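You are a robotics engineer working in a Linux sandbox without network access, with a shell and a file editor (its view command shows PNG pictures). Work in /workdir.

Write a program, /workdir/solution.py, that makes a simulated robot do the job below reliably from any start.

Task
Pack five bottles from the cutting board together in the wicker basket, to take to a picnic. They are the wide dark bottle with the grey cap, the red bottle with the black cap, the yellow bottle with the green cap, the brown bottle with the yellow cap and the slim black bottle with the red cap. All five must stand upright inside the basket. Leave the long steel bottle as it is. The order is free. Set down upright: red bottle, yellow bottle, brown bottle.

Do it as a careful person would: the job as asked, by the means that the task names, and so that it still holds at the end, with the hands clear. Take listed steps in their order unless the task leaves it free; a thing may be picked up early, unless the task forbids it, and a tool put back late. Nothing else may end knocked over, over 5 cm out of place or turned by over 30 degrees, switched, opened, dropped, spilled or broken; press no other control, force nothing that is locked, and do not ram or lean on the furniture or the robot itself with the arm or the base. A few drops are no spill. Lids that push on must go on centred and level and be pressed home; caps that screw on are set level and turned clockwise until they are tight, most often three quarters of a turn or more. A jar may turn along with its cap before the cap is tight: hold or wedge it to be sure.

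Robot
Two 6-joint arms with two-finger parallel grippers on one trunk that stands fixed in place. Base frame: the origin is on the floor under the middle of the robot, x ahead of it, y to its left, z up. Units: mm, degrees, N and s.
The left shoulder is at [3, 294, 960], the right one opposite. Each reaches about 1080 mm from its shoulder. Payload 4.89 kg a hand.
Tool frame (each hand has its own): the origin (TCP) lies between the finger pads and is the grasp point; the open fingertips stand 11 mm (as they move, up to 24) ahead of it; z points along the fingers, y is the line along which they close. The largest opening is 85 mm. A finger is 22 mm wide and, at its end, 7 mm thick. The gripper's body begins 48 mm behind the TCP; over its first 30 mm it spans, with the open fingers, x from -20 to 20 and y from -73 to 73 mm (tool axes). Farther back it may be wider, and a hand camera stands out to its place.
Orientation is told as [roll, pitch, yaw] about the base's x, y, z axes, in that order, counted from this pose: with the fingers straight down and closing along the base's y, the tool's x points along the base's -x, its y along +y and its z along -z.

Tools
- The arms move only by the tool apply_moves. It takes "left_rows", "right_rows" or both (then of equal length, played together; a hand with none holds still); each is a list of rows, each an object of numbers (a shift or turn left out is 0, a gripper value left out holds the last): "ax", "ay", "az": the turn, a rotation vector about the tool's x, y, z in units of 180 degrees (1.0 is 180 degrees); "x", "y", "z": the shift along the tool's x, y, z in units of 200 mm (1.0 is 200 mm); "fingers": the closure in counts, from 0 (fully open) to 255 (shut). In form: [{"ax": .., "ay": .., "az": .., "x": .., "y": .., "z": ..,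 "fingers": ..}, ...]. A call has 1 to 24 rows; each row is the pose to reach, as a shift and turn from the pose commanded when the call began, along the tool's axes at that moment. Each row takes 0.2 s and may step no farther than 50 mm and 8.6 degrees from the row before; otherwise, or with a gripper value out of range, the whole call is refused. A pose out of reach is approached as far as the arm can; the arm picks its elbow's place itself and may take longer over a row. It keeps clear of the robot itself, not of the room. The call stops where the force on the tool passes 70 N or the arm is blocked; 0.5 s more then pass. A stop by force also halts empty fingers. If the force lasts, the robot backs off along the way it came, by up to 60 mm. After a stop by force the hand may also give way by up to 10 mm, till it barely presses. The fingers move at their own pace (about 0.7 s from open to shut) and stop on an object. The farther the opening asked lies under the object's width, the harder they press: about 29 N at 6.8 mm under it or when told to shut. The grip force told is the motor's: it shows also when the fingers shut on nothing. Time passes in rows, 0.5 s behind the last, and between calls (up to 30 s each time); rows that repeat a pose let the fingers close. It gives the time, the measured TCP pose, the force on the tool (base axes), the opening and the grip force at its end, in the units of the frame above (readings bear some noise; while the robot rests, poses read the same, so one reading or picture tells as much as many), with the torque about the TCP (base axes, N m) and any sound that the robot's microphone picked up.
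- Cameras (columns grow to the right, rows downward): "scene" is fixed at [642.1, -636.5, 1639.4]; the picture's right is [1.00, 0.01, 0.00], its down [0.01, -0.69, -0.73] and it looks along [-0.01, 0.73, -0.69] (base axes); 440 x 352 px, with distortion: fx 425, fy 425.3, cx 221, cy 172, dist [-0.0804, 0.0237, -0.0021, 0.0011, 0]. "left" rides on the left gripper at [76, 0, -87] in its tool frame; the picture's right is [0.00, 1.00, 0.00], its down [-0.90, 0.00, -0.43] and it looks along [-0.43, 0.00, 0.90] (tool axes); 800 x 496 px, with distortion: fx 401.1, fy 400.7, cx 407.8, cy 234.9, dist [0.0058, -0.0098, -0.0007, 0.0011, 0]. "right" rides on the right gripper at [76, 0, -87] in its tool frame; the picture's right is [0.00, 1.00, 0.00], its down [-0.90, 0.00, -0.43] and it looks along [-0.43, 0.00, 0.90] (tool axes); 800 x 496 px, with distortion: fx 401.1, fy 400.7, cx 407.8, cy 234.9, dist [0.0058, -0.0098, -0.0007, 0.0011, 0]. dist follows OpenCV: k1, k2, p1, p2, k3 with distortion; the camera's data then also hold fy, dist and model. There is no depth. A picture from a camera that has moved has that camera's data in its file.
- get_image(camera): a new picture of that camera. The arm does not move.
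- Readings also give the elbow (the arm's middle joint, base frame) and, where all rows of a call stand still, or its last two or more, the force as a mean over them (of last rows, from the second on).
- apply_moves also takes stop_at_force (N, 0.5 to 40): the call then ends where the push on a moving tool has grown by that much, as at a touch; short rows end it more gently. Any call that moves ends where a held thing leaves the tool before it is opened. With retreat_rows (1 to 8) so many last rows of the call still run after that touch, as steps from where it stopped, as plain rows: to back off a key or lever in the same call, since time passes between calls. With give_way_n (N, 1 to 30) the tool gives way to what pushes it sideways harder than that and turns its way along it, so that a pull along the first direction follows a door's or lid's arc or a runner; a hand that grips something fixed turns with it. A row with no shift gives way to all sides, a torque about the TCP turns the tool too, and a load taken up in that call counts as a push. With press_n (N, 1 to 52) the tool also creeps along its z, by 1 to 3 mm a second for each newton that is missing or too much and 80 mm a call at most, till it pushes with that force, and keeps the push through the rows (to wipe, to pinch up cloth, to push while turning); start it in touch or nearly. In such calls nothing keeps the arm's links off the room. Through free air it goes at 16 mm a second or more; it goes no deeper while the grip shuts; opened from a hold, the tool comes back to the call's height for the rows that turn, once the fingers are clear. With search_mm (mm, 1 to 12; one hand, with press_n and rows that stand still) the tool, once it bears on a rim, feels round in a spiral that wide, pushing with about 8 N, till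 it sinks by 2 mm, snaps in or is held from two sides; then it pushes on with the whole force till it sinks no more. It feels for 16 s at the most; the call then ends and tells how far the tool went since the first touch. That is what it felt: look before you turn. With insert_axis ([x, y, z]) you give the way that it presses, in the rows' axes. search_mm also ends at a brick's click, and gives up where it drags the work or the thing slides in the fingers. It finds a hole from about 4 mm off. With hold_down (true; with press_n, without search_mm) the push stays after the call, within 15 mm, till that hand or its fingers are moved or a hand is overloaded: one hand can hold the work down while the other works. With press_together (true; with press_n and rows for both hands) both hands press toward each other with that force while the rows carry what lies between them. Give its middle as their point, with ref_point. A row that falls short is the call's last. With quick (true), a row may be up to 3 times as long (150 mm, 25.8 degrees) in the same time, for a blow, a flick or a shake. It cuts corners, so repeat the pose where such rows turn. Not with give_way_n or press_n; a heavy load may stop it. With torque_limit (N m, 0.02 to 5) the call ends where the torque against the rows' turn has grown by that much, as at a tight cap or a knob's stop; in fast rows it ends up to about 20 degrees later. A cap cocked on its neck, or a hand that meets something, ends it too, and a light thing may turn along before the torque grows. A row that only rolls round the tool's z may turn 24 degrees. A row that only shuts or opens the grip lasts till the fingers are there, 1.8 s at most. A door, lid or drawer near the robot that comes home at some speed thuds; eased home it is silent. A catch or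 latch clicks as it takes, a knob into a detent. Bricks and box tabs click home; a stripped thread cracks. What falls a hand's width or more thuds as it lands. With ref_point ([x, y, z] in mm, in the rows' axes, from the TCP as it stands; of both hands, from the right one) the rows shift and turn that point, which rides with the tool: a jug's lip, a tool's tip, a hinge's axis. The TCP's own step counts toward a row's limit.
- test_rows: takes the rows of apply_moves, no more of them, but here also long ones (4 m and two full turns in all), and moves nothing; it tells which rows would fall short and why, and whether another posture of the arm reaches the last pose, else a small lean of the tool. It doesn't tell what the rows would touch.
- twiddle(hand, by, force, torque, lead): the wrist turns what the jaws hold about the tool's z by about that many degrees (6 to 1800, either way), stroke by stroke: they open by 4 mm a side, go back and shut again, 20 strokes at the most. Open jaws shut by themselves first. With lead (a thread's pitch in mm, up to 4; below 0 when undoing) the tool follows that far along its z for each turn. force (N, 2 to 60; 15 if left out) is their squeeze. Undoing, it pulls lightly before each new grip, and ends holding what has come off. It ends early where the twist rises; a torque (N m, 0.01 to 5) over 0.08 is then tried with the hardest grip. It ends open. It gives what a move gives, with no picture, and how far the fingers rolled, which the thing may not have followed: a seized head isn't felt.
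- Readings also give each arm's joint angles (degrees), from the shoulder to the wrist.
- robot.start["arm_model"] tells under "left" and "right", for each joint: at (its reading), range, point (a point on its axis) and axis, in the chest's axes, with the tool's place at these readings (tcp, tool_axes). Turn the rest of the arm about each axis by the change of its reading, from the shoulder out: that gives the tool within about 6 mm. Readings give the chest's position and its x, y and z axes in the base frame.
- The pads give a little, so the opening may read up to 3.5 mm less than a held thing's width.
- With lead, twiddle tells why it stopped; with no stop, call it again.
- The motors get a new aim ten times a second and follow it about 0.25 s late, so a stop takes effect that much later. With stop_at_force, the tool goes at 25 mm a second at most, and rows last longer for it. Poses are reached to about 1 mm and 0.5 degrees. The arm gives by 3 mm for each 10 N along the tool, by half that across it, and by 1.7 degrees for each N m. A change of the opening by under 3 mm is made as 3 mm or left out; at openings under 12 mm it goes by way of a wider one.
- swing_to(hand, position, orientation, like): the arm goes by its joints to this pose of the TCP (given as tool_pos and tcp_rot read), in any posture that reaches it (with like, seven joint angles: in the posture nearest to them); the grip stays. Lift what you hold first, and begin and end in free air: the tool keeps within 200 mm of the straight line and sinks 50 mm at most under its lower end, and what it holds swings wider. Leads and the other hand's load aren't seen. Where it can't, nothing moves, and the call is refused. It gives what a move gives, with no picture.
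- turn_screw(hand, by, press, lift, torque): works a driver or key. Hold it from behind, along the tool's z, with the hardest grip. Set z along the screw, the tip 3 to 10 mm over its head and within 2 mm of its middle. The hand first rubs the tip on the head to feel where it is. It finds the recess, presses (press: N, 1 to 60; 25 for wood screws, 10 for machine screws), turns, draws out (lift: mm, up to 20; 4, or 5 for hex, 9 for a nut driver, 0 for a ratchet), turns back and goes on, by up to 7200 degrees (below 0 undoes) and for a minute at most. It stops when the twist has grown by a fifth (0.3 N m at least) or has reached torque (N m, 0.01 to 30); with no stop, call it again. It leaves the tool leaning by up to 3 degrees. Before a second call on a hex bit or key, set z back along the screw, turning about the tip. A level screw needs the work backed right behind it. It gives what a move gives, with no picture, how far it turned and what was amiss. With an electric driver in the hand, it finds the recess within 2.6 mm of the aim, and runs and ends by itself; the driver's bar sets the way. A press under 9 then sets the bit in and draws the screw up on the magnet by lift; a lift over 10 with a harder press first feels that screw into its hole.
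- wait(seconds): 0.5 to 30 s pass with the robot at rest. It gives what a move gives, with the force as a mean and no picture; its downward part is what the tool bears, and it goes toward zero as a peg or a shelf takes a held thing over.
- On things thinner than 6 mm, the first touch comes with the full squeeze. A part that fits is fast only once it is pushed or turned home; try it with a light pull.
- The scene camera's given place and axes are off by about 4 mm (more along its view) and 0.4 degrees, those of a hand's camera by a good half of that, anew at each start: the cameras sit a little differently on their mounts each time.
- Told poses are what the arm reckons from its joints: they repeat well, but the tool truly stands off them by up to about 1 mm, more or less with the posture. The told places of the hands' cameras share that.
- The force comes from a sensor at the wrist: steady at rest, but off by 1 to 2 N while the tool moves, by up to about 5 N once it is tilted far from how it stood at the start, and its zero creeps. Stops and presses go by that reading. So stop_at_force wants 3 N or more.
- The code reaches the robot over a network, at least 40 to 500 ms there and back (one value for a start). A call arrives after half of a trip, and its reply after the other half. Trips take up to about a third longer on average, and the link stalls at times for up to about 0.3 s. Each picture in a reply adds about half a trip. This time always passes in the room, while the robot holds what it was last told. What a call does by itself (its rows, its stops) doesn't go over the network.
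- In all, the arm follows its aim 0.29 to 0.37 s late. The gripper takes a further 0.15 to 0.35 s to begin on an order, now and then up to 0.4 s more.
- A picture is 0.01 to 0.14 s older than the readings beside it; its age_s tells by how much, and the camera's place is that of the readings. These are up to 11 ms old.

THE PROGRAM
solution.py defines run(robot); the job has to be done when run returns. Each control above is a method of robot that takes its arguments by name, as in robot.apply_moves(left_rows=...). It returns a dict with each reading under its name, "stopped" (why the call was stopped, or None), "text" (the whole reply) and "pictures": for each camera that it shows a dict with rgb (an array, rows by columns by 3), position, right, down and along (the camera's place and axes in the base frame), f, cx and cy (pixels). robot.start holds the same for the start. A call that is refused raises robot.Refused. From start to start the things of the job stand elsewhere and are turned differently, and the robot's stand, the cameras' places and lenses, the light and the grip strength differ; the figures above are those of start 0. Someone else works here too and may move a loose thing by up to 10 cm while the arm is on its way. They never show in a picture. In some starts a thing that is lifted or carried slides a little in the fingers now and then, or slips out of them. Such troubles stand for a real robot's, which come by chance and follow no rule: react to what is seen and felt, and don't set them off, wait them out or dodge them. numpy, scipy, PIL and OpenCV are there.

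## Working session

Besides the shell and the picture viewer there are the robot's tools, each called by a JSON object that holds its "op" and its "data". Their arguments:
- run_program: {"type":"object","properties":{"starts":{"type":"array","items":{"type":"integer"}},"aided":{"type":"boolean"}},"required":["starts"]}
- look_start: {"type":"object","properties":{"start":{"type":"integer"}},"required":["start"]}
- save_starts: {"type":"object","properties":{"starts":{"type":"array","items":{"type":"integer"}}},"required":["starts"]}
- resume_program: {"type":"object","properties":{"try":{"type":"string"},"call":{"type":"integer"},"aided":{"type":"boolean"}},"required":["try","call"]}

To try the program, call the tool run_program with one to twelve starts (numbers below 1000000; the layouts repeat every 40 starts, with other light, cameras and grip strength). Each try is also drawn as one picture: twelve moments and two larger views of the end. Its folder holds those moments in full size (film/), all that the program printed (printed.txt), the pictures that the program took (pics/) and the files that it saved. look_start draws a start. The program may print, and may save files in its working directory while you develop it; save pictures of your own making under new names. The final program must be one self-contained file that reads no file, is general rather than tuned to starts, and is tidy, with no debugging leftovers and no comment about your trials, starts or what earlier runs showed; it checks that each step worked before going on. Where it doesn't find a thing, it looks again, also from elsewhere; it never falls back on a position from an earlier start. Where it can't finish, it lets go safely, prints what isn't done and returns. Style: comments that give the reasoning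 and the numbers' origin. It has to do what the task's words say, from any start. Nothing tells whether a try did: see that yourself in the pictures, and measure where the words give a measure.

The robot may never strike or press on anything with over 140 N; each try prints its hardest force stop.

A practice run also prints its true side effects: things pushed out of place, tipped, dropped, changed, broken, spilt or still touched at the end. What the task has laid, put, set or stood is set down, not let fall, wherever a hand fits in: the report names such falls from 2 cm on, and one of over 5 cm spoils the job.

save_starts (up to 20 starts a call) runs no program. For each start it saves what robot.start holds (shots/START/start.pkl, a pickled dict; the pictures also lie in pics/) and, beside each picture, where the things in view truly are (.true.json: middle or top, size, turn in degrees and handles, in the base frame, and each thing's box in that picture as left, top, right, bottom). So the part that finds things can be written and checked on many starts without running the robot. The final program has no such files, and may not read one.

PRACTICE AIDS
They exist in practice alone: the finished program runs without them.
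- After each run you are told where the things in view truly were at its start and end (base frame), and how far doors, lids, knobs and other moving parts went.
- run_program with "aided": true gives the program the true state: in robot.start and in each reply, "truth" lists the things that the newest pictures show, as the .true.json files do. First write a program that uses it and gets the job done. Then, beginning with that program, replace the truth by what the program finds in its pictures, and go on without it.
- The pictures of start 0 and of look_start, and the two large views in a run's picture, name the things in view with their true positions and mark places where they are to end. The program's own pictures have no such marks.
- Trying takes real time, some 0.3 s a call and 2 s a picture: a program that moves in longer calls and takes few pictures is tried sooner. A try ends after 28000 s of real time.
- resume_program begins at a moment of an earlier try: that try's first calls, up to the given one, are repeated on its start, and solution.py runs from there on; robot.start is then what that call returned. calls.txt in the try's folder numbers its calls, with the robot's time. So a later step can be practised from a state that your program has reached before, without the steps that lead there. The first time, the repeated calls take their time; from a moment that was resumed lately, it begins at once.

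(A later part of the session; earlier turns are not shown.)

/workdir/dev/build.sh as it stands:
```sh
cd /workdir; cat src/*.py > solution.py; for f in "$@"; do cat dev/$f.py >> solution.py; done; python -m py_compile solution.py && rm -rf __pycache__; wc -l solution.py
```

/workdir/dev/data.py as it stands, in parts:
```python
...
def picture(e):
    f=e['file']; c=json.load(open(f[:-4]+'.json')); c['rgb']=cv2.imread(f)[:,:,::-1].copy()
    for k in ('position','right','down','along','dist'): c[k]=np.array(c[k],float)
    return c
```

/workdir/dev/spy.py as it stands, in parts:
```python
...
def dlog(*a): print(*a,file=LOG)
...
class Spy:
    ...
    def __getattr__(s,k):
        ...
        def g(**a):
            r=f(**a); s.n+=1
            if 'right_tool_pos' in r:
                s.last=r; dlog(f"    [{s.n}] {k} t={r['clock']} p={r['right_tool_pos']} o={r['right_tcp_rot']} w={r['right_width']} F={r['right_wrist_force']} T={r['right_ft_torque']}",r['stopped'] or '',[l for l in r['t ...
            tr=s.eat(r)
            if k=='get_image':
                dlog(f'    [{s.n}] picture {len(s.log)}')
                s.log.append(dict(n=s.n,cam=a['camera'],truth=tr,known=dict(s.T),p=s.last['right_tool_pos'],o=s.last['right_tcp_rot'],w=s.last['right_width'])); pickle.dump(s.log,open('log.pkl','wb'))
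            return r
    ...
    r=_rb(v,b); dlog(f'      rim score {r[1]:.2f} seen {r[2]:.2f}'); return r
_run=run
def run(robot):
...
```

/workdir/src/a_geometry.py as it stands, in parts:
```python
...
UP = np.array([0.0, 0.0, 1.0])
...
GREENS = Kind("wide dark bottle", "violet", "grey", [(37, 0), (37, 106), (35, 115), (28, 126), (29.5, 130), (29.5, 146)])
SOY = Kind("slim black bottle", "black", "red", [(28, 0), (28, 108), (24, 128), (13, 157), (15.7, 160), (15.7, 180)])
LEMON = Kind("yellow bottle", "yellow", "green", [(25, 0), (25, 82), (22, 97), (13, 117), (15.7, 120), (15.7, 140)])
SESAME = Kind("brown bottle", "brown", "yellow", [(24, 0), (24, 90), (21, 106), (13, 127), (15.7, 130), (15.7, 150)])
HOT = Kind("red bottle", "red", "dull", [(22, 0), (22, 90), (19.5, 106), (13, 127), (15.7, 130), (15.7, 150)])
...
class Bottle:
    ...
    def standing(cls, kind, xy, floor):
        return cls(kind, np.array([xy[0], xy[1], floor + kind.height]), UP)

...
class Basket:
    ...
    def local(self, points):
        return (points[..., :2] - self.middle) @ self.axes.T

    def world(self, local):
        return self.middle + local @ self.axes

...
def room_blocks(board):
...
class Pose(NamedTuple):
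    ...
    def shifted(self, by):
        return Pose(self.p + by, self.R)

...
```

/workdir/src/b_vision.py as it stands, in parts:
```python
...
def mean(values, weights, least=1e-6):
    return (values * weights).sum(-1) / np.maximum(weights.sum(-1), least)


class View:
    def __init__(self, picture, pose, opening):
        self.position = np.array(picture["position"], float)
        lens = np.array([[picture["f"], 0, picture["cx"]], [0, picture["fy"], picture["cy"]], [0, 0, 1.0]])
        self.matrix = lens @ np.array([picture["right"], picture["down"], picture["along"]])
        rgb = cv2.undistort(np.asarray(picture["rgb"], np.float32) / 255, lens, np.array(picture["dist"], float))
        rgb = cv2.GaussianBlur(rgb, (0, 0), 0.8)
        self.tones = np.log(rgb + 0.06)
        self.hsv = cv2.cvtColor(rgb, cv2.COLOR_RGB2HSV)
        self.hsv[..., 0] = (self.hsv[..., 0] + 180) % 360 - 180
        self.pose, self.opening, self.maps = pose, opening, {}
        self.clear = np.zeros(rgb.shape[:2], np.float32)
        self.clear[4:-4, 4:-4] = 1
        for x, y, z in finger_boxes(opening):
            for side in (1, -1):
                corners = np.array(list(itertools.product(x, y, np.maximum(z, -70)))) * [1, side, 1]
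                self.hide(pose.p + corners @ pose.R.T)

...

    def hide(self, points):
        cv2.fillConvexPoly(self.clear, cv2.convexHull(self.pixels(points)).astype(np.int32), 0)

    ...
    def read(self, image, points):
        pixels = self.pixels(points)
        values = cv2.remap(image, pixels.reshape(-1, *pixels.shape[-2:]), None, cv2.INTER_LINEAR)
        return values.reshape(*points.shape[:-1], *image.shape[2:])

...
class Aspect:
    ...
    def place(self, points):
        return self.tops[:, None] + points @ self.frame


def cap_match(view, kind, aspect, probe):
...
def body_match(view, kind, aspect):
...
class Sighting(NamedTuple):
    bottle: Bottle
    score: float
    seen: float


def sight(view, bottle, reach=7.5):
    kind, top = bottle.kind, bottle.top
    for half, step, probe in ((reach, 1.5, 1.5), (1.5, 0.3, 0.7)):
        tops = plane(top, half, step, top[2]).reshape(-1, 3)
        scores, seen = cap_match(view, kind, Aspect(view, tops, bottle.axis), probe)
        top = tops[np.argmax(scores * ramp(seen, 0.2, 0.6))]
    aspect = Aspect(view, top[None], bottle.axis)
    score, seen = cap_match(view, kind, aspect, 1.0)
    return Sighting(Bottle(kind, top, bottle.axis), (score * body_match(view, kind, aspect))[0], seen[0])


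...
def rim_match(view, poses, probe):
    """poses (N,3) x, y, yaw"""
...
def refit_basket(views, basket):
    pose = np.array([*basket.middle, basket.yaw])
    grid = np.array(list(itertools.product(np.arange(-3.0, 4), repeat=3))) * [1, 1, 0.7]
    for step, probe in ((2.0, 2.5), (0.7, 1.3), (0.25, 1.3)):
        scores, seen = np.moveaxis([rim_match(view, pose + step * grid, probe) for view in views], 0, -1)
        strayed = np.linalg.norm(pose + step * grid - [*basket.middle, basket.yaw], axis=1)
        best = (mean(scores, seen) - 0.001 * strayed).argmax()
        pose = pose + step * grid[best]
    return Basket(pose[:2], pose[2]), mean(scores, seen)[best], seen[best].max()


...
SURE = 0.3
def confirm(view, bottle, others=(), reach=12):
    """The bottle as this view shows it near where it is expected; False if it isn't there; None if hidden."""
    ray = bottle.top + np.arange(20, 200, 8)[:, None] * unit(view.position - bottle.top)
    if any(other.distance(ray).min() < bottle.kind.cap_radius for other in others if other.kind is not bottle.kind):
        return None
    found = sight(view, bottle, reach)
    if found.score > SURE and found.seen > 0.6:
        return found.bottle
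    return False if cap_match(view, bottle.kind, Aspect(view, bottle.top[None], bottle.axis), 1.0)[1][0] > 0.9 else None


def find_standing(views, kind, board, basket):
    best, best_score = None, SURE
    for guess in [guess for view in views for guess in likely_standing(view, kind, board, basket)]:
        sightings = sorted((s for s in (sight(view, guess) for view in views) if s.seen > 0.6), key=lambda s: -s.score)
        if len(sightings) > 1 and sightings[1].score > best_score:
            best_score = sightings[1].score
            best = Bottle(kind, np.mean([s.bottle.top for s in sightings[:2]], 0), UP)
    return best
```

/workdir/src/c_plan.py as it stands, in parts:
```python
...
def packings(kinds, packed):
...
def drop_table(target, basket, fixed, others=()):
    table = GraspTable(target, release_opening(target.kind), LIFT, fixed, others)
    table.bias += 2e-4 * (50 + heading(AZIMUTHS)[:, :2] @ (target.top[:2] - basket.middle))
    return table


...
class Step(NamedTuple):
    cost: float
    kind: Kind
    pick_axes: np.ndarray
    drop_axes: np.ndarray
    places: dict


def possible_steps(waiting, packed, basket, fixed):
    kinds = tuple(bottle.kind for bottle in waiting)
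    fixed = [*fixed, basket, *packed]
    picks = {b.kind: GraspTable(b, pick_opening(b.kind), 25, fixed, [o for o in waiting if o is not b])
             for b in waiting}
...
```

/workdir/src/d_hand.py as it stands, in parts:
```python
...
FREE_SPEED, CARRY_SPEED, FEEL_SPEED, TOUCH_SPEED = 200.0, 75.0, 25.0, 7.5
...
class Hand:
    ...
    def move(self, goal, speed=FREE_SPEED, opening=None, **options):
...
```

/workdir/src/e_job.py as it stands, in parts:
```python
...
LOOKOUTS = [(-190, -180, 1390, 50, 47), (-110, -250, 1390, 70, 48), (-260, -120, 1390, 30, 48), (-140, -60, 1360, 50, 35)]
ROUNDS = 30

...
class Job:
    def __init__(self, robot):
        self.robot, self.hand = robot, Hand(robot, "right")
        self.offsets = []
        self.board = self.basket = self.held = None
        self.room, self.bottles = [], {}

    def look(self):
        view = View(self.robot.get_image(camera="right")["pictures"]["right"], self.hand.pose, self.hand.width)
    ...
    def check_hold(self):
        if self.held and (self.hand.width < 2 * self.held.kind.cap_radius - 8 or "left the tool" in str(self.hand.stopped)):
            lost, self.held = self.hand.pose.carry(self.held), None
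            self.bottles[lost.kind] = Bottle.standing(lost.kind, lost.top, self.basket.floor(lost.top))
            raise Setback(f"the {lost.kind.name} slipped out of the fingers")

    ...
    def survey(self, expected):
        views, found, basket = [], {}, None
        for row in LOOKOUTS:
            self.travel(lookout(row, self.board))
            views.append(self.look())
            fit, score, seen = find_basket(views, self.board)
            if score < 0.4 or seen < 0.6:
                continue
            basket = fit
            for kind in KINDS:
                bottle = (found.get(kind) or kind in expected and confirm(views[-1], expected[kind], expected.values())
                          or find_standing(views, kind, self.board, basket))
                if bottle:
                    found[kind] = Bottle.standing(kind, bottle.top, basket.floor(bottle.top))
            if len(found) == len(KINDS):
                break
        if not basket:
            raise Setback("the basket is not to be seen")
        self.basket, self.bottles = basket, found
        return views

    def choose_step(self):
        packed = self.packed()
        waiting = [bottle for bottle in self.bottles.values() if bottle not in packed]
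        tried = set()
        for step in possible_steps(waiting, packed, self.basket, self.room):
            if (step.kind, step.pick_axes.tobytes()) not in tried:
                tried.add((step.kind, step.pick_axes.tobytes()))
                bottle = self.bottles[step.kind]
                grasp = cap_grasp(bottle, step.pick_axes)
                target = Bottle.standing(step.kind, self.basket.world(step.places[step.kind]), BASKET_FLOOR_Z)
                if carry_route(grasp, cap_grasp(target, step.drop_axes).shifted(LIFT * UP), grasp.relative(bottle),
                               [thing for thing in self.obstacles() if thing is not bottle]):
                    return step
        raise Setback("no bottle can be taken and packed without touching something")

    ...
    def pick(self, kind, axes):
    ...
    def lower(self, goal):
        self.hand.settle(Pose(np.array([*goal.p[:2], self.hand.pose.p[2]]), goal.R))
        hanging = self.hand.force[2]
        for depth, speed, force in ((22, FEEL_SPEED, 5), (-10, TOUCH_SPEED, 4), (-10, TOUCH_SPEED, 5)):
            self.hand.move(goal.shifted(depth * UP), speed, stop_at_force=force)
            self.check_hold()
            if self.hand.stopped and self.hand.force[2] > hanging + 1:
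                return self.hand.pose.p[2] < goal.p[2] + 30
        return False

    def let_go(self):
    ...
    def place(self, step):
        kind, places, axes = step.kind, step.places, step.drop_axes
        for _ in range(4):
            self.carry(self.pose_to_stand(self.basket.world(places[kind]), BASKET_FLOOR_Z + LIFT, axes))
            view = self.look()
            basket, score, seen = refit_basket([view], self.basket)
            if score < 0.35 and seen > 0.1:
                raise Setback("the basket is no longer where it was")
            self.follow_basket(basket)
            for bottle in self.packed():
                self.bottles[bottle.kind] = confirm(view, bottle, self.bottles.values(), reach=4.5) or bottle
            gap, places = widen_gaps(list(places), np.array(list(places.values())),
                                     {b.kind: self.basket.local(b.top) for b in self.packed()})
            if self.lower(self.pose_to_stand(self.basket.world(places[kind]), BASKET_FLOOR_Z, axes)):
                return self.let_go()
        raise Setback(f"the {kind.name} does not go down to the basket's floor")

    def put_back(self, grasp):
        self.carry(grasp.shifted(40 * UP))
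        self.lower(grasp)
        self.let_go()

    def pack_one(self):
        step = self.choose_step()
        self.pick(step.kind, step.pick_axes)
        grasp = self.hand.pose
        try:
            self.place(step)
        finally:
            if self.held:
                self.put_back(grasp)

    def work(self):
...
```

```bash
cd /workdir && python - <<'E'
s=open('src/b_vision.py').read()
s=s.replace('''    score: float
    seen: float
''','''    cap: float
    body: float
    seen: float
''')
s=s.replace('''    score, seen = cap_match(view, kind, aspect, 1.0)
    return Sighting(Bottle(kind, top, bottle.axis), (score * body_match(view, kind, aspect))[0], seen[0])''','''    score, seen = cap_match(view, kind, aspect, max(1.0, 1.8 * view.pixel_size(top)))
    return Sighting(Bottle(kind, top, bottle.axis), score[0], body_match(view, kind, aspect)[0], seen[0])''')
s=s.replace('''    def hide(self''','''    def pixel_size(self, point):
        return np.linalg.norm(point - self.position) / self.focal_length

    def hide(self''').replace('''        self.pose, self.opening, self.maps = pose, opening, {}
''','''        self.pose, self.opening, self.focal_length, self.maps = pose, opening, picture["f"], {}
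''')
s=s.replace("if found.score > SURE and found.seen > 0.6:","if found.cap * max(found.body, 0.7) > SURE and found.seen > 0.6:")
s=s.replace('''        sightings = sorted((s for s in (sight(view, guess) for view in views) if s.seen > 0.6), key=lambda s: -s.score)
        if len(sightings) > 1 and sightings[1].score > best_score:
            best_score = sightings[1].score
''','''        sightings = sorted((s for s in (sight(view, guess) for view in views) if s.seen > 0.6),
                           key=lambda s: -s.cap * s.body)
        if len(sightings) > 1 and sightings[1].cap * sightings[1].body > best_score:
            best_score = sightings[1].cap * sightings[1].body
''')
s=s.replace('''        strayed = np.linalg.norm(pose + step * grid - [*basket.middle, basket.yaw], axis=1)
''','''        strayed = np.linalg.norm((pose + step * grid - [*basket.middle, basket.yaw]) * [1, 1, 6], axis=1)
''').replace('''    return Basket(pose[:2], pose[2]), mean(scores, seen)[best], seen[best].max()''','''    scores, seen = np.moveaxis([rim_match(view, pose[None], 2.5) for view in views], 0, -1)[:, 0]
    return Basket(pose[:2], pose[2]), mean(scores, seen), seen.max()''')
open('src/b_vision.py','w').write(s)
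s=open('src/e_job.py').read()
s=s.replace('''        hanging = self.hand.force[2]
        for depth, speed, force in ((22, FEEL_SPEED, 5), (-10, TOUCH_SPEED, 4), (-10, TOUCH_SPEED, 5)):
            self.hand.move(goal.shifted(depth * UP), speed, stop_at_force=force)
            self.check_hold()
            if self.hand.stopped and self.hand.force[2] > hanging + 1:
                return self.hand.pose.p[2] < goal.p[2] + 30
        return False
''','''        last_touch = 0.0
        for _ in range(6):
            if self.hand.pose.p[2] > goal.p[2] + 25:
                self.hand.move(goal.shifted(22 * UP), FEEL_SPEED, stop_at_force=5)
            else:
                self.hand.move(goal.shifted(-10 * UP), TOUCH_SPEED, stop_at_force=4)
            self.check_hold()
            if self.hand.stopped:
                touch = self.hand.pose.p[2] - goal.p[2]
                if abs(touch - last_touch) < 2:
                    return touch < 30
                last_touch = touch
        return False
''')
s=s.replace('''        self.room, self.bottles = [], {}
''','''        self.room, self.bottles = [], {}
        self.failed_grasps = []
''')
s=s.replace('''        for step in possible_steps(waiting, packed, self.basket, self.room):
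            if (step.kind, step.pick_axes.tobytes()) not in tried:
                tried.add((step.kind, step.pick_axes.tobytes()))
''','''        steps = possible_steps(waiting, packed, self.basket, self.room)
        for step in sorted(steps, key=lambda step: step.cost + 0.03 * self.failed_grasps.count(step.grasp)):
            if step.grasp not in tried:
                tried.add(step.grasp)
''')
s=s.replace('''        self.pick(step.kind, step.pick_axes)
        grasp = self.hand.pose
        try:
            self.place(step)
        finally:
            if self.held:
                self.put_back(grasp)
''','''        self.failed_grasps.append(step.grasp)
        self.pick(step.kind, step.pick_axes)
        grasp = self.hand.pose
        try:
            self.place(step)
        finally:
            if self.held:
                self.put_back(grasp)
''')
s=s.replace("if score < 0.4 or seen < 0.6:","if score < 0.33 or seen < 0.6:").replace("if score < 0.35 and seen > 0.1:","if score < 0.3 and seen > 0.1:")
open('src/e_job.py','w').write(s)
s=open('src/c_plan.py').read()
s=s.replace('''    places: dict

''','''    places: dict

    @property
    def grasp(self):
        return self.kind, round(self.pick_axes[2, 2], 2)

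''',1)
open('src/c_plan.py','w').write(s)
s=open('dev/spy.py').read()
s=s.replace("_run=run","""_s=confirm
def confirm(v,b,o=(),reach=12):
    r=_s(v,b,o,reach); f=sight(v,b,reach); dlog(f'      confirm {b.kind.name} {bool(r) if r is not None else None} cap {f.cap:.2f} body {f.body:.2f} seen {f.seen:.2f} dist {np.linalg.norm(v.position-b.top):.0f}'); return r
_run=run""").replace("r['stopped'] or ''","(r['stopped'] or '')[:110]")
open('dev/spy.py','w').write(s)
E
sed -i 's/^ROUNDS = 30/ROUNDS = 20/' src/e_job.py; sh dev/build.sh spy
```

```text
1036 solution.py
```

{"op": "run_program", "data": {"starts": [5,14,15,16,17,18,19,4], "aided": true}}

```text
start 5: the program ran to its end; ended at 335 s after 133 calls; force stops 0; side effects: none; picture: runs/006_start5/film.png
truly, at the start (base frame, mm): greens bottle middle [840.0, -102.0, 1005.0], turned 107.0 degrees; woven basket top [680.0, -40.0, 939.0], turned -90.0 degrees; hot sauce bottle middle [673.0, 122.0, 1009.0], turned -76.0 degrees; lemon juice bottle middle [659.0, 206.0, 1004.0], turned 13.0 degrees; sesame oil bottle middle [868.0, 162.0, 1009.0], turned -11.0 degrees; soy sauce bottle middle [832.0, 69.0, 1024.0], turned 47.0 degrees; woven basket middle [680.0, -40.0, 984.0], turned -90.0 degrees; greens bottle cap middle [840.0, -102.0, 1072.0], turned 107.0 degrees; freezer door middle [475.0, 594.0, 1319.0], turned to 0.0 degrees (shut 0.0, open 115.0)
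truly, at the end (base frame, mm): greens bottle middle [702.0, -75.0, 1011.0], turned 167.0 degrees; woven basket top [680.0, -40.0, 939.0], turned -90.0 degrees; hot sauce bottle middle [673.0, 122.0, 1009.0], turned -76.0 degrees; lemon juice bottle middle [648.0, 20.0, 1009.0], turned -30.0 degrees; sesame oil bottle middle [645.0, -36.0, 1014.0], turned -2.0 degrees; soy sauce bottle middle [703.0, 3.0, 1029.0], turned 37.0 degrees; greens bottle cap middle [702.0, -75.0, 1078.0], turned 167.0 degrees; freezer door middle [475.0, 594.0, 1319.0], turned to 0.0 degrees (shut 0.0, open 115.0)
truly, parts that move: freezer door turns from 0 (shut) to 115 (open) degrees: 0 at the start, 0 to 0 on the way, 0 at the end; faucet spout turns from 0 (shut) to 95 (open) degrees: 0 at the start, 0 to 0 on the way, 0 at the end; faucet lever turns from 0 (shut) to 32 (open) degrees: -0 at the start, -0 to -0 on the way, -0 at the end
Trying again: the yellow bottle slipped out of the fingers.
Trying again: no bottle can be taken and packed without touching something.
Trying again: no bottle can be taken and packed without touching something.
Trying again: no bottle can be taken and packed without touching something.
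Trying again: no bottle can be taken and packed without touching something.
Trying again: no bottle can be taken and packed without touching something.
Trying again: no bottle can be taken and packed without touching something.
Trying again: no bottle can be taken and packed without touching something.
Trying again: no bottle can be taken and packed without touching something.
Trying again: no bottle can be taken and packed without touching something.
Trying again: no bottle can be taken and packed without touching something.
Trying again: no bottle can be taken and packed without touching something.
Trying again: no bottle can be taken and packed without touching something.
Trying again: no bottle can be taken and packed without touching something.
Trying again: no bottle can be taken and packed without touching something.
Trying again: no bottle can be taken and packed without touching something.
Not standing in the basket: red bottle.

start 14: the program ran to its end; ended at 459 s after 205 calls; force stops 0; side effects: greens tipped; greens was dropped, not set down; picture: runs/006_start14/film.png
truly, at the start (base frame, mm): greens bottle middle [837.0, -86.0, 1005.0], turned 100.0 degrees; woven basket top [680.0, -90.0, 939.0], turned -90.0 degrees; hot sauce bottle middle [815.0, 137.0, 1009.0], turned 109.0 degrees; lemon juice bottle middle [654.0, 123.0, 1004.0], turned -100.0 degrees; sesame oil bottle middle [737.0, 155.0, 1009.0], turned 99.0 degrees; soy sauce bottle middle [813.0, 24.0, 1024.0], turned 28.0 degrees; woven basket middle [680.0, -90.0, 984.0], turned -90.0 degrees; greens bottle cap middle [838.0, -86.0, 1072.0], turned 100.0 degrees; freezer door middle [475.0, 544.0, 1319.0], turned to 0.0 degrees (shut 0.0, open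 115.0); cutting board middle [810.0, -8.0, 926.0], turned -90.0 degrees
truly, at the end (base frame, mm): greens bottle middle [676.0, -131.0, 1010.0], turned 118.0 degrees; hot sauce bottle middle [815.0, 137.0, 1009.0], turned 112.0 degrees; lemon juice bottle middle [639.0, -80.0, 1009.0], turned -31.0 degrees; sesame oil bottle middle [641.0, -29.0, 1014.0], turned 83.0 degrees; soy sauce bottle middle [703.0, -41.0, 1029.0], turned 16.0 degrees; freezer door middle [475.0, 544.0, 1319.0], turned to 0.0 degrees (shut 0.0, open 115.0); greens bottle cap middle [635.0, -161.0, 1053.0], turned 118.0 degrees
truly, parts that move: freezer door turns from 0 (shut) to 115 (open) degrees: 0 at the start, 0 to 0 on the way, 0 at the end; faucet spout turns from 0 (shut) to 95 (open) degrees: 0 at the start, 0 to 0 on the way, 0 at the end; faucet lever turns from 0 (shut) to 32 (open) degrees: -0 at the start, -0 to -0 on the way, -0 at the end; disposal switch turns from 0 (shut) to 44 (open) degrees: -0 at the start, -0 to -0 on the way, -0 at the end
Trying again: the wide dark bottle slipped out of the fingers.
Trying again: the yellow bottle does not go down to the basket's floor.
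Trying again: the red bottle does not go down to the basket's floor.
Trying again: no bottle can be taken and packed without touching something.
Trying again: no bottle can be taken and packed without touching something.
Trying again: no bottle can be taken and packed without touching something.
Trying again: no bottle can be taken and packed without touching something.
Trying again: no bottle can be taken and packed without touching something.
Trying again: no bottle can be taken and packed without touching something.
Trying again: no bottle can be taken and packed without touching something.
Trying again: no bottle can be taken and packed without touching something.
Trying again: no bottle can be taken and packed without touching something.
Trying again: no bottle can be taken and packed without touching something.
Trying again: no bottle can be taken and packed without touching something.
Trying again: no bottle can be taken and packed without touching something.
Trying again: no bottle can be taken and packed without touching something.
Trying again: no bottle can be taken and packed without touching something.
Not standing in the basket: red bottle.

start 15: the program ran to its end; ended at 272 s after 101 calls; force stops 0; side effects: none; picture: runs/006_start15/film.png
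truly, at the start (base frame, mm): greens bottle middle [842.0, 57.0, 1005.0], turned -159.0 degrees; woven basket top [680.0, -90.0, 939.0], turned -90.0 degrees; hot sauce bottle middle [645.0, 60.0, 1009.0], turned -90.0 degrees; lemon juice bottle middle [645.0, 166.0, 1004.0], turned 131.0 degrees; sesame oil bottle middle [735.0, 135.0, 1009.0], turned -90.0 degrees; soy sauce bottle middle [839.0, -70.0, 1024.0], turned -138.0 degrees; woven basket middle [680.0, -90.0, 984.0], turned -90.0 degrees; freezer door middle [475.0, 544.0, 1319.0], turned to 0.0 degrees (shut 0.0, open 115.0); greens bottle cap middle [843.0, 57.0, 1072.0], turned -159.0 degrees
truly, at the end (base frame, mm): greens bottle middle [698.0, -135.0, 1011.0], turned -107.0 degrees; hot sauce bottle middle [722.0, -82.0, 1014.0], turned -59.0 degrees; lemon juice bottle middle [709.0, -34.0, 1009.0], turned 131.0 degrees; sesame oil bottle middle [640.0, -94.0, 1014.0], turned -110.0 degrees; soy sauce bottle middle [646.0, -38.0, 1029.0], turned -138.0 degrees; greens bottle cap middle [698.0, -135.0, 1078.0], turned -107.0 degrees; freezer door middle [475.0, 544.0, 1319.0], turned to 0.0 degrees (shut 0.0, open 115.0)
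truly, parts that move: freezer door turns from 0 (shut) to 115 (open) degrees: 0 at the start, 0 to 0 on the way, 0 at the end; faucet spout turns from 0 (shut) to 95 (open) degrees: 0 at the start, 0 to 0 on the way, 0 at the end; faucet lever turns from 0 (shut) to 32 (open) degrees: -0 at the start, -0 to -0 on the way, -0 at the end
All five bottles stand in the basket.

start 16: the program ran to its end; ended at 263 s after 110 calls; force stops 0; side effects: lemon juice bottle tipped; picture: runs/006_start16/film.png
truly, at the start (base frame, mm): greens bottle middle [828.0, -149.0, 1005.0], turned 174.0 degrees; woven basket top [680.0, -90.0, 939.0], turned -90.0 degrees; hot sauce bottle middle [645.0, 60.0, 1009.0], turned -90.0 degrees; lemon juice bottle middle [647.0, 125.0, 1004.0], turned 0.0 degrees; sesame oil bottle middle [778.0, 140.0, 1009.0], turned 144.0 degrees; soy sauce bottle middle [841.0, 21.0, 1024.0], turned 174.0 degrees; woven basket middle [680.0, -90.0, 984.0], turned -90.0 degrees; greens bottle cap middle [828.0, -149.0, 1072.0], turned 174.0 degrees; freezer door middle [475.0, 544.0, 1319.0], turned to 0.0 degrees (shut 0.0, open 115.0); cutting board middle [810.0, -8.0, 926.0], turned -90.0 degrees; sweetener box middle [614.0, -595.0, 992.0], turned -98.0 degrees
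truly, at the end (base frame, mm): greens bottle middle [702.0, -65.0, 1011.0], turned -126.0 degrees; hot sauce bottle middle [643.0, -95.0, 1014.0], turned -100.0 degrees; lemon juice bottle middle [717.0, 151.0, 959.0], turned -51.0 degrees; sesame oil bottle middle [642.0, -31.0, 1014.0], turned 136.0 degrees; soy sauce bottle middle [684.0, -142.0, 1029.0], turned -137.0 degrees; greens bottle cap middle [702.0, -65.0, 1078.0], turned -126.0 degrees; freezer door middle [475.0, 544.0, 1319.0], turned to 0.0 degrees (shut 0.0, open 115.0); woven basket middle [680.0, -90.0, 984.0], turned -90.0 degrees
truly, parts that move: freezer door turns from 0 (shut) to 115 (open) degrees: 0 at the start, 0 to 0 on the way, 0 at the end; disposal switch turns from 0 (shut) to 44 (open) degrees: -0 at the start, -0 to -0 on the way, -0 at the end; faucet lever turns from 0 (shut) to 32 (open) degrees: -0 at the start, -0 to -0 on the way, -0 at the end; faucet spout turns from 0 (shut) to 95 (open) degrees: 0 at the start, 0 to 0 on the way, 0 at the end
Trying again: the yellow bottle slipped out of the fingers.
Trying again: the yellow bottle slipped out of the fingers.
Not standing in the basket: yellow bottle.

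start 17: the program ran to its end; ended at 497 s after 216 calls; force stops 0; side effects: soy sauce bottle tipped; picture: runs/006_start17/film.png
truly, at the start (base frame, mm): greens bottle middle [890.0, -77.0, 1005.0], turned -156.0 degrees; woven basket top [748.0, -88.0, 939.0], turned 87.0 degrees; hot sauce bottle middle [823.0, 148.0, 1009.0], turned -87.0 degrees; lemon juice bottle middle [892.0, 91.0, 1004.0], turned -67.0 degrees; sesame oil bottle middle [685.0, 216.0, 1009.0], turned -6.0 degrees; soy sauce bottle middle [826.0, 219.0, 1024.0], turned 18.0 degrees; freezer door middle [525.0, 594.0, 1319.0], turned to 0.0 degrees (shut 0.0, open 115.0); sweetener box middle [664.0, -545.0, 992.0], turned -98.0 degrees; kitchen timer dial middle [502.0, -861.0, 953.0], turned to 0.0 degrees (shut 0.0, open 330.0); kitchen timer middle [502.0, -860.0, 927.0], turned -90.0 degrees; dish soap spray bottle middle [575.0, -903.0, 1056.0], turned -152.0 degrees
truly, at the end (base frame, mm): greens bottle middle [767.0, -123.0, 1011.0], turned -128.0 degrees; woven basket top [748.0, -88.0, 939.0], turned 87.0 degrees; hot sauce bottle middle [708.0, -146.0, 1014.0], turned -117.0 degrees; lemon juice bottle middle [722.0, -28.0, 1009.0], turned -77.0 degrees; sesame oil bottle middle [713.0, -83.0, 1014.0], turned 10.0 degrees; soy sauce bottle middle [902.0, 166.0, 961.0], turned -69.0 degrees; greens bottle cap middle [767.0, -123.0, 1078.0], turned -128.0 degrees; woven basket middle [748.0, -88.0, 984.0], turned 87.0 degrees; cutting board middle [860.0, 42.0, 926.0], turned -90.0 degrees; steel bottle middle [1009.0, 6.0, 968.0], turned 0.0 degrees; steel bottle cap middle [1009.0, 114.0, 968.0], turned 0.0 degrees; faucet spout middle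 [1104.0, -161.0, 1005.0], turned to 0.0 degrees (shut 0.0, open 95.0); faucet lever middle [1158.0, -90.0, 1010.0], turned to -0.0 degrees (shut 0.0, open 32.0); freezer door middle [525.0, 594.0, 1319.0], turned to 0.0 degrees (shut 0.0, open 115.0)
truly, parts that move: freezer door turns from 0 (shut) to 115 (open) degrees: 0 at the start, 0 to 0 on the way, 0 at the end; kitchen timer dial turns from 0 (shut) to 330 (open) degrees: 0 at the start, 0 to 0 on the way, 0 at the end; faucet spout turns from 0 (shut) to 95 (open) degrees: 0 at the start, 0 to 0 on the way, 0 at the end; faucet lever turns from 0 (shut) to 32 (open) degrees: -0 at the start, -0 to -0 on the way, -0 at the end
Trying again: the slim black bottle slipped out of the fingers.
Trying again: the wide dark bottle slipped out of the fingers.
Trying again: the slim black bottle slipped out of the fingers.
Trying again: the slim black bottle is no longer where it was.
Trying again: the slim black bottle is no longer where it was.
Trying again: the slim black bottle is no longer where it was.
Trying again: the slim black bottle is no longer where it was.
Trying again: the slim black bottle is no longer where it was.
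Trying again: the slim black bottle was not between the fingers.
Trying again: the slim black bottle is no longer where it was.
Trying again: the slim black bottle is no longer where it was.
Trying again: the slim black bottle is no longer where it was.
Trying again: the slim black bottle was not between the fingers.
Trying again: the slim black bottle is no longer where it was.
Trying again: the slim black bottle is no longer where it was.
Trying again: the slim black bottle is no longer where it was.
Not standing in the basket: slim black bottle.

start 18: the program ran to its end; ended at 280 s after 113 calls; force stops 0; side effects: none; picture: runs/006_start18/film.png
truly, at the start (base frame, mm): greens bottle middle [835.0, -203.0, 1005.0], turned -175.0 degrees; woven basket top [680.0, -140.0, 939.0], turned -90.0 degrees; hot sauce bottle middle [679.0, 10.0, 1009.0], turned 154.0 degrees; lemon juice bottle middle [812.0, 52.0, 1004.0], turned 172.0 degrees; sesame oil bottle middle [735.0, 85.0, 1009.0], turned -90.0 degrees; soy sauce bottle middle [830.0, -33.0, 1024.0], turned 149.0 degrees; woven basket middle [680.0, -140.0, 984.0], turned -90.0 degrees; freezer door middle [475.0, 494.0, 1319.0], turned to 0.0 degrees (shut 0.0, open 115.0); greens bottle cap middle [835.0, -203.0, 1072.0], turned -175.0 degrees
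truly, at the end (base frame, mm): greens bottle middle [700.0, -120.0, 1011.0], turned -115.0 degrees; woven basket top [680.0, -140.0, 939.0], turned -90.0 degrees; hot sauce bottle middle [639.0, -148.0, 1014.0], turned 139.0 degrees; lemon juice bottle middle [652.0, -201.0, 1009.0], turned -141.0 degrees; sesame oil bottle middle [642.0, -81.0, 1014.0], turned -120.0 degrees; soy sauce bottle middle [711.0, -202.0, 1029.0], turned -161.0 degrees; freezer door middle [475.0, 494.0, 1319.0], turned to 0.0 degrees (shut 0.0, open 115.0); greens bottle cap middle [701.0, -120.0, 1078.0], turned -115.0 degrees
truly, parts that move: freezer door turns from 0 (shut) to 115 (open) degrees: 0 at the start, 0 to 0 on the way, 0 at the end; faucet spout turns from 0 (shut) to 95 (open) degrees: 0 at the start, 0 to 0 on the way, 0 at the end; faucet lever turns from 0 (shut) to 32 (open) degrees: -0 at the start, -0 to -0 on the way, -0 at the end; disposal switch turns from 0 (shut) to 44 (open) degrees: -0 at the start, -0 to -0 on the way, -0 at the end
Trying again: the yellow bottle slipped out of the fingers.
All five bottles stand in the basket.

start 19: the program ran to its end; ended at 265 s after 99 calls; force stops 0; side effects: none; picture: runs/006_start19/film.png
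truly, at the start (base frame, mm): greens bottle middle [845.0, -71.0, 1005.0], turned 95.0 degrees; woven basket top [680.0, -90.0, 939.0], turned -90.0 degrees; hot sauce bottle middle [729.0, 96.0, 1009.0], turned 86.0 degrees; lemon juice bottle middle [844.0, 154.0, 1004.0], turned -34.0 degrees; sesame oil bottle middle [633.0, 134.0, 1009.0], turned 179.0 degrees; soy sauce bottle middle [830.0, 21.0, 1024.0], turned -28.0 degrees; freezer door middle [475.0, 544.0, 1319.0], turned to 0.0 degrees (shut 0.0, open 115.0); woven basket middle [680.0, -90.0, 984.0], turned -90.0 degrees
truly, at the end (base frame, mm): greens bottle middle [702.0, -60.0, 1011.0], turned 144.0 degrees; woven basket top [680.0, -90.0, 939.0], turned -90.0 degrees; hot sauce bottle middle [640.0, -29.0, 1014.0], turned 66.0 degrees; lemon juice bottle middle [655.0, -152.0, 1009.0], turned 16.0 degrees; sesame oil bottle middle [642.0, -96.0, 1014.0], turned 179.0 degrees; soy sauce bottle middle [707.0, -133.0, 1029.0], turned -9.0 degrees; freezer door middle [475.0, 544.0, 1319.0], turned to 0.0 degrees (shut 0.0, open 115.0); greens bottle cap middle [702.0, -60.0, 1078.0], turned 144.0 degrees
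truly, parts that move: freezer door turns from 0 (shut) to 115 (open) degrees: 0 at the start, 0 to 0 on the way, 0 at the end; faucet spout turns from 0 (shut) to 95 (open) degrees: 0 at the start, 0 to 0 on the way, 0 at the end; faucet lever turns from 0 (shut) to 32 (open) degrees: -0 at the start, -0 to -0 on the way, -0 at the end; disposal switch turns from 0 (shut) to 44 (open) degrees: -0 at the start, -0 to -0 on the way, -0 at the end
All five bottles stand in the basket.

start 4: the program ran to its end; ended at 280 s after 102 calls; force stops 0; side effects: none; picture: runs/006_start4/film.png
truly, at the start (base frame, mm): greens bottle middle [845.0, -133.0, 1005.0], turned 155.0 degrees; woven basket top [680.0, -90.0, 939.0], turned -90.0 degrees; hot sauce bottle middle [862.0, 6.0, 1009.0], turned -76.0 degrees; lemon juice bottle middle [809.0, 156.0, 1004.0], turned -111.0 degrees; sesame oil bottle middle [670.0, 132.0, 1009.0], turned 83.0 degrees; soy sauce bottle middle [795.0, 77.0, 1024.0], turned 88.0 degrees; woven basket middle [680.0, -90.0, 984.0], turned -90.0 degrees; freezer door middle [475.0, 544.0, 1319.0], turned to 0.0 degrees (shut 0.0, open 115.0); greens bottle cap middle [845.0, -133.0, 1072.0], turned 155.0 degrees; cutting board middle [810.0, -8.0, 926.0], turned -90.0 degrees
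truly, at the end (base frame, mm): greens bottle middle [700.0, -115.0, 1011.0], turned -145.0 degrees; hot sauce bottle middle [641.0, -84.0, 1014.0], turned -56.0 degrees; lemon juice bottle middle [642.0, -150.0, 1009.0], turned -130.0 degrees; sesame oil bottle middle [646.0, -29.0, 1014.0], turned 73.0 degrees; soy sauce bottle middle [702.0, -37.0, 1029.0], turned 78.0 degrees; greens bottle cap middle [700.0, -115.0, 1078.0], turned -145.0 degrees; freezer door middle [475.0, 544.0, 1319.0], turned to 0.0 degrees (shut 0.0, open 115.0)
truly, parts that move: freezer door turns from 0 (shut) to 115 (open) degrees: 0 at the start, 0 to 0 on the way, 0 at the end; faucet spout turns from 0 (shut) to 95 (open) degrees: 0 at the start, 0 to 0 on the way, 0 at the end; faucet lever turns from 0 (shut) to 32 (open) degrees: -0 at the start, -0 to -0 on the way, -0 at the end; disposal switch turns from 0 (shut) to 44 (open) degrees: -0 at the start, -0 to -0 on the way, -0 at the end
All five bottles stand in the basket.
```

```bash
cd /workdir && for s in 5 14 16 17 18; do echo "== $s"; python - $s <<'E'
import sys,re
L=open(f'/workdir/runs/006_start{sys.argv[1]}/dev.log').read().split('\n')
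for i,l in enumerate(L):
    if 'left the tool' in l:
        j=max(k for k in range(i) if L[k].startswith('< pick'))
        for m in L[j-1:i+8]:
            if 'picture' in m or 'rim' in m or m.startswith('>') or 'confirm' in m or m.startswith('<'): continue
            if m.startswith('    [') and L.index(m)>i: continue
            m=re.sub(r' (F|T)=\[[^]]*\]','',m); print(m.strip()[:215].replace('apply_moves ',''))
        print()
E
done
```

```text
== 5
[13] t=32.6 p=[659.5, 203.5, 1072.0] o=[-0.4, 19.6, -90.3] w=31.3
[14] t=34.8 p=[658.9, 202.4, 1125.2] o=[-0.2, 19.6, -90.3] w=0.0 stopped in row 6 (right hand): the held thing left the tool; the commanded pose is now the measured one

== 14
[31] t=81.7 p=[836.4, -87.7, 1081.6] o=[0.1, 29.7, -129.5] w=58.3
[32] t=86.4 p=[836.4, -87.3, 1241.0] o=[0.1, 29.6, -129.6] w=58.3
truth greens bottle [837.0, -86.0, 1005.0] -> [837.0, -86.0, 1165.0] tilt 0 yaw 100.0
[33] t=90.7 p=[722.2, -71.4, 1254.6] o=[0.1, 30.3, -76.7] w=0.0 stopped in row 16 (right hand): the held thing left the tool; the commanded pose is now the measured one
truth greens bottle [837.0, -86.0, 1165.0] -> [674.0, -115.0, 1012.0] tilt 48 yaw 118.0
truth sesame oil bottle [645.0, -31.0, 1014.0] -> [640.0, -28.0, 1015.0] tilt 1 yaw 83.0
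truth woven basket [680.0, -90.0, 984.0] -> [678.0, -89.0, 984.0] tilt 0 yaw -90.0
truth steel bottle [959.0, -43.0, 967.0] -> [958.0, -44.0, 968.0] tilt 90 yaw -1.0
truth greens bottle [674.0, -115.0, 1012.0] -> [676.0, -126.0, 1010.0] tilt 51 yaw 122.0
truth sesame oil bottle [640.0, -28.0, 1015.0] -> [641.0, -28.0, 1014.0] tilt 0 yaw 83.0

== 16
[65] t=166.6 p=[643.7, 120.2, 1070.6] o=[-0.1, 30.0, -129.8] w=31.2
[66] t=169.5 p=[644.1, 119.9, 1157.6] o=[-0.1, 29.9, -129.8] w=0.0 stopped in row 10 (right hand): the held thing left the tool; the commanded pose is now the measured one
truth lemon juice bottle [647.0, 125.0, 1004.0] -> [649.0, 128.0, 1005.0] tilt 2 yaw 3.0
truth steel bottle [959.0, -44.0, 967.0] -> [957.0, -44.0, 968.0] tilt 90 yaw -1.0
truth lemon juice bottle [649.0, 128.0, 1005.0] -> [651.0, 129.0, 1004.0] tilt 0 yaw 3.0

[75] t=188.9 p=[648.9, 125.9, 1072.1] o=[0.1, 20.1, -130.0] w=31.2
[76] t=194.1 p=[649.5, 125.4, 1247.2] o=[0.1, 20.1, -130.0] w=31.2
truth lemon juice bottle [651.0, 129.0, 1004.0] -> [651.0, 128.0, 1179.0] tilt 0 yaw 3.0
[77] t=195.9 p=[649.5, 69.7, 1256.1] o=[0.1, 20.4, -119.8] w=0.0 stopped in row 7 (right hand): the held thing left the tool; the commanded pose is now the measured one ['heard: thud']
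truth lemon juice bottle [651.0, 128.0, 1179.0] -> [717.0, 151.0, 959.0] tilt 90 yaw -51.0

== 17
[48] t=127.8 p=[823.5, 212.9, 1109.2] o=[0.0, 49.6, -119.9] w=31.2
[49] t=130.1 p=[823.5, 212.9, 1167.1] o=[-0.2, 49.5, -120.1] w=0.0 stopped in row 7 (right hand): the held thing left the tool; the commanded pose is now the measured one

[58] t=150.7 p=[887.5, -80.1, 1080.4] o=[0.2, 40.0, -130.0] w=57.9
[59] t=153.4 p=[887.4, -80.5, 1167.8] o=[0.2, 40.0, -130.0] w=29.6 stopped in row 10 (right hand): the held thing left the tool; the commanded pose is now the measured one
truth greens bottle [890.0, -77.0, 1005.0] -> [899.0, -75.0, 1005.0] tilt 0 yaw -159.0

[104] t=269.6 p=[822.9, 216.7, 1109.1] o=[0.2, 50.0, -129.8] w=31.2
[105] t=273.1 p=[823.1, 216.0, 1209.2] o=[0.2, 49.9, -129.8] w=30.7
truth soy sauce bottle [825.0, 220.0, 1024.0] -> [826.0, 219.0, 1099.0] tilt 0 yaw 16.0
[106] t=276.0 p=[803.2, 103.1, 1241.3] o=[0.1, 50.2, -134.0] w=0.0 stopped in row 12 (right hand): the held thing left the tool; the commanded pose is now the measured one ['heard: thud']
truth soy sauce bottle [826.0, 219.0, 1099.0] -> [902.0, 166.0, 964.0] tilt 88 yaw -58.0
truth soy sauce bottle [902.0, 166.0, 964.0] -> [902.0, 166.0, 961.0] tilt 90 yaw -69.0

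== 18
[66] t=169.6 p=[812.0, 50.2, 1071.4] o=[0.1, 19.7, -119.6] w=31.3
[67] t=172.4 p=[811.5, 50.9, 1141.3] o=[0.1, 19.7, -119.6] w=0.0 stopped in row 10 (right hand): the held thing left the tool; the commanded pose is now the measured one
truth lemon juice bottle [812.0, 52.0, 1004.0] -> [807.0, 52.0, 1005.0] tilt 6 yaw -177.0
truth lemon juice bottle [807.0, 52.0, 1005.0] -> [815.0, 52.0, 1004.0] tilt 0 yaw -177.0
```

```bash
cd /workdir && grep -E '^< (survey|choose)' runs/006_start5/dev.log | sed -n 9,12p | cut -c1-220; cat > dev/t9.py <<'E'
import glob
for f in sorted(glob.glob('/workdir/src/*.py')): exec(open(f).read())
np.set_printoptions(precision=1,suppress=True,linewidth=200)
bk=Basket(np.array([680.,-40]),90.); P=[Bottle.standing(k,xy,939) for k,xy in [(GREENS,(702,-75)),(LEMON,(648,20)),(SESAME,(645,-36)),(SOY,(703,3))]]
for g,p in packings((HOT,),{b.kind:bk.local(b.top) for b in P}): print(g,p[HOT],bk.world(p[HOT]))
st=possible_steps([Bottle.standing(HOT,(673,122),934)],P,bk,room_blocks(np.array([806.,42]))); print(len(st),[round(s.cost,2) for s in st])
t=Bottle.standing(HOT,bk.world(p[HOT]),939); T=drop_table(t,bk,room_blocks(np.array([806.,42]))+[bk]+P); print(T.room.min(-1))
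E
python dev/t9.py; grep -h 'truth' runs/00[56]*/dev.log | grep -E 'basket|steel' | cut -c1-120 | sort | uniq -c | sort -rn | head -8
```

```text
< survey views 1 off 1.60 board [808.  40.] basket err (array([-0.7,  1. ]), np.float64(0.0)) wide[-3.   0.4] slim[-1.8 -1. ] yellow[-1.4 -0.3] brown[-1.9 -0.6] red[-1.6 -1.2]
< choose_step wide dark bottle cost 1.429 pick (-130, 30) drop (-70, 30) at [-33.4 -22.6]
< survey views 1 off 1.60 board [808.  40.] basket err (array([-0.7,  1. ]), np.float64(0.2)) wide[-1.9 -0.6] slim[-2.5 -1. ] yellow[-1.5 -0.4] brown[-2.  -0.6] red[-1.9 -1.2]
< survey views 1 off 1.60 board [808.  40.] basket err (array([-0.5,  1.3]), np.float64(0.1)) wide[-1.6 -0.3] slim[-2.2 -0.7] yellow[-1.5  0.2] brown[-2.  -0.3] red[-1.6 -1.2]
7.339972808302463 [-63.   38.2] [ 641.8 -103. ]
7 [np.float64(1.62), np.float64(1.62), np.float64(1.62), np.float64(1.63), np.float64(1.64), np.float64(1.73), np.float64(1.75)]
[[-99.  -99.   14.5  19.5  17.6  13.    6.5   1.   -3.5  -4.   -2.5  -2.5  -4.   -3. ]
 [-99.  -99.   14.   19.   17.   12.    5.5  -0.5  -4.   -4.   -2.5  -2.5  -4.   -3.5]
 [-99.  -99.   13.5  18.5  15.5  10.5   5.   -1.   -4.   -4.5  -2.5  -2.5  -4.   -3. ]
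 [-99.  -99.   13.5  18.5  14.    9.    5.   -1.   -4.   -4.5  -2.5  -2.5  -4.5 -99. ]
 [-99.  -99.   13.5  17.5  13.5   8.    4.   -0.5  -3.5  -3.5  -2.5  -2.5  -4.5 -99. ]
 [-99.  -99.   14.5  17.   13.    8.    4.    0.5  -1.   -2.5  -2.5  -2.5 -99.  -99. ]
 [-99.  -99.  -99.   17.5  13.    8.    4.    2.    0.5  -2.5  -2.5  -3.5 -99.  -99. ]
 [-99.  -99.  -99.   18.   14.    8.5 -99.  -99.  -99.  -99.   -2.5  -4.  -99.  -99. ]]
      2       truth steel bottle [959.0, -43.0, 967.0] -> [958.0, -44.0, 968.0] tilt 90 yaw -1.0
      1       truth woven basket [680.0, -90.0, 984.0] -> [678.0, -89.0, 984.0] tilt 0 yaw -90.0
      1       truth steel bottle [959.0, -44.0, 967.0] -> [957.0, -44.0, 968.0] tilt 90 yaw -1.0
```

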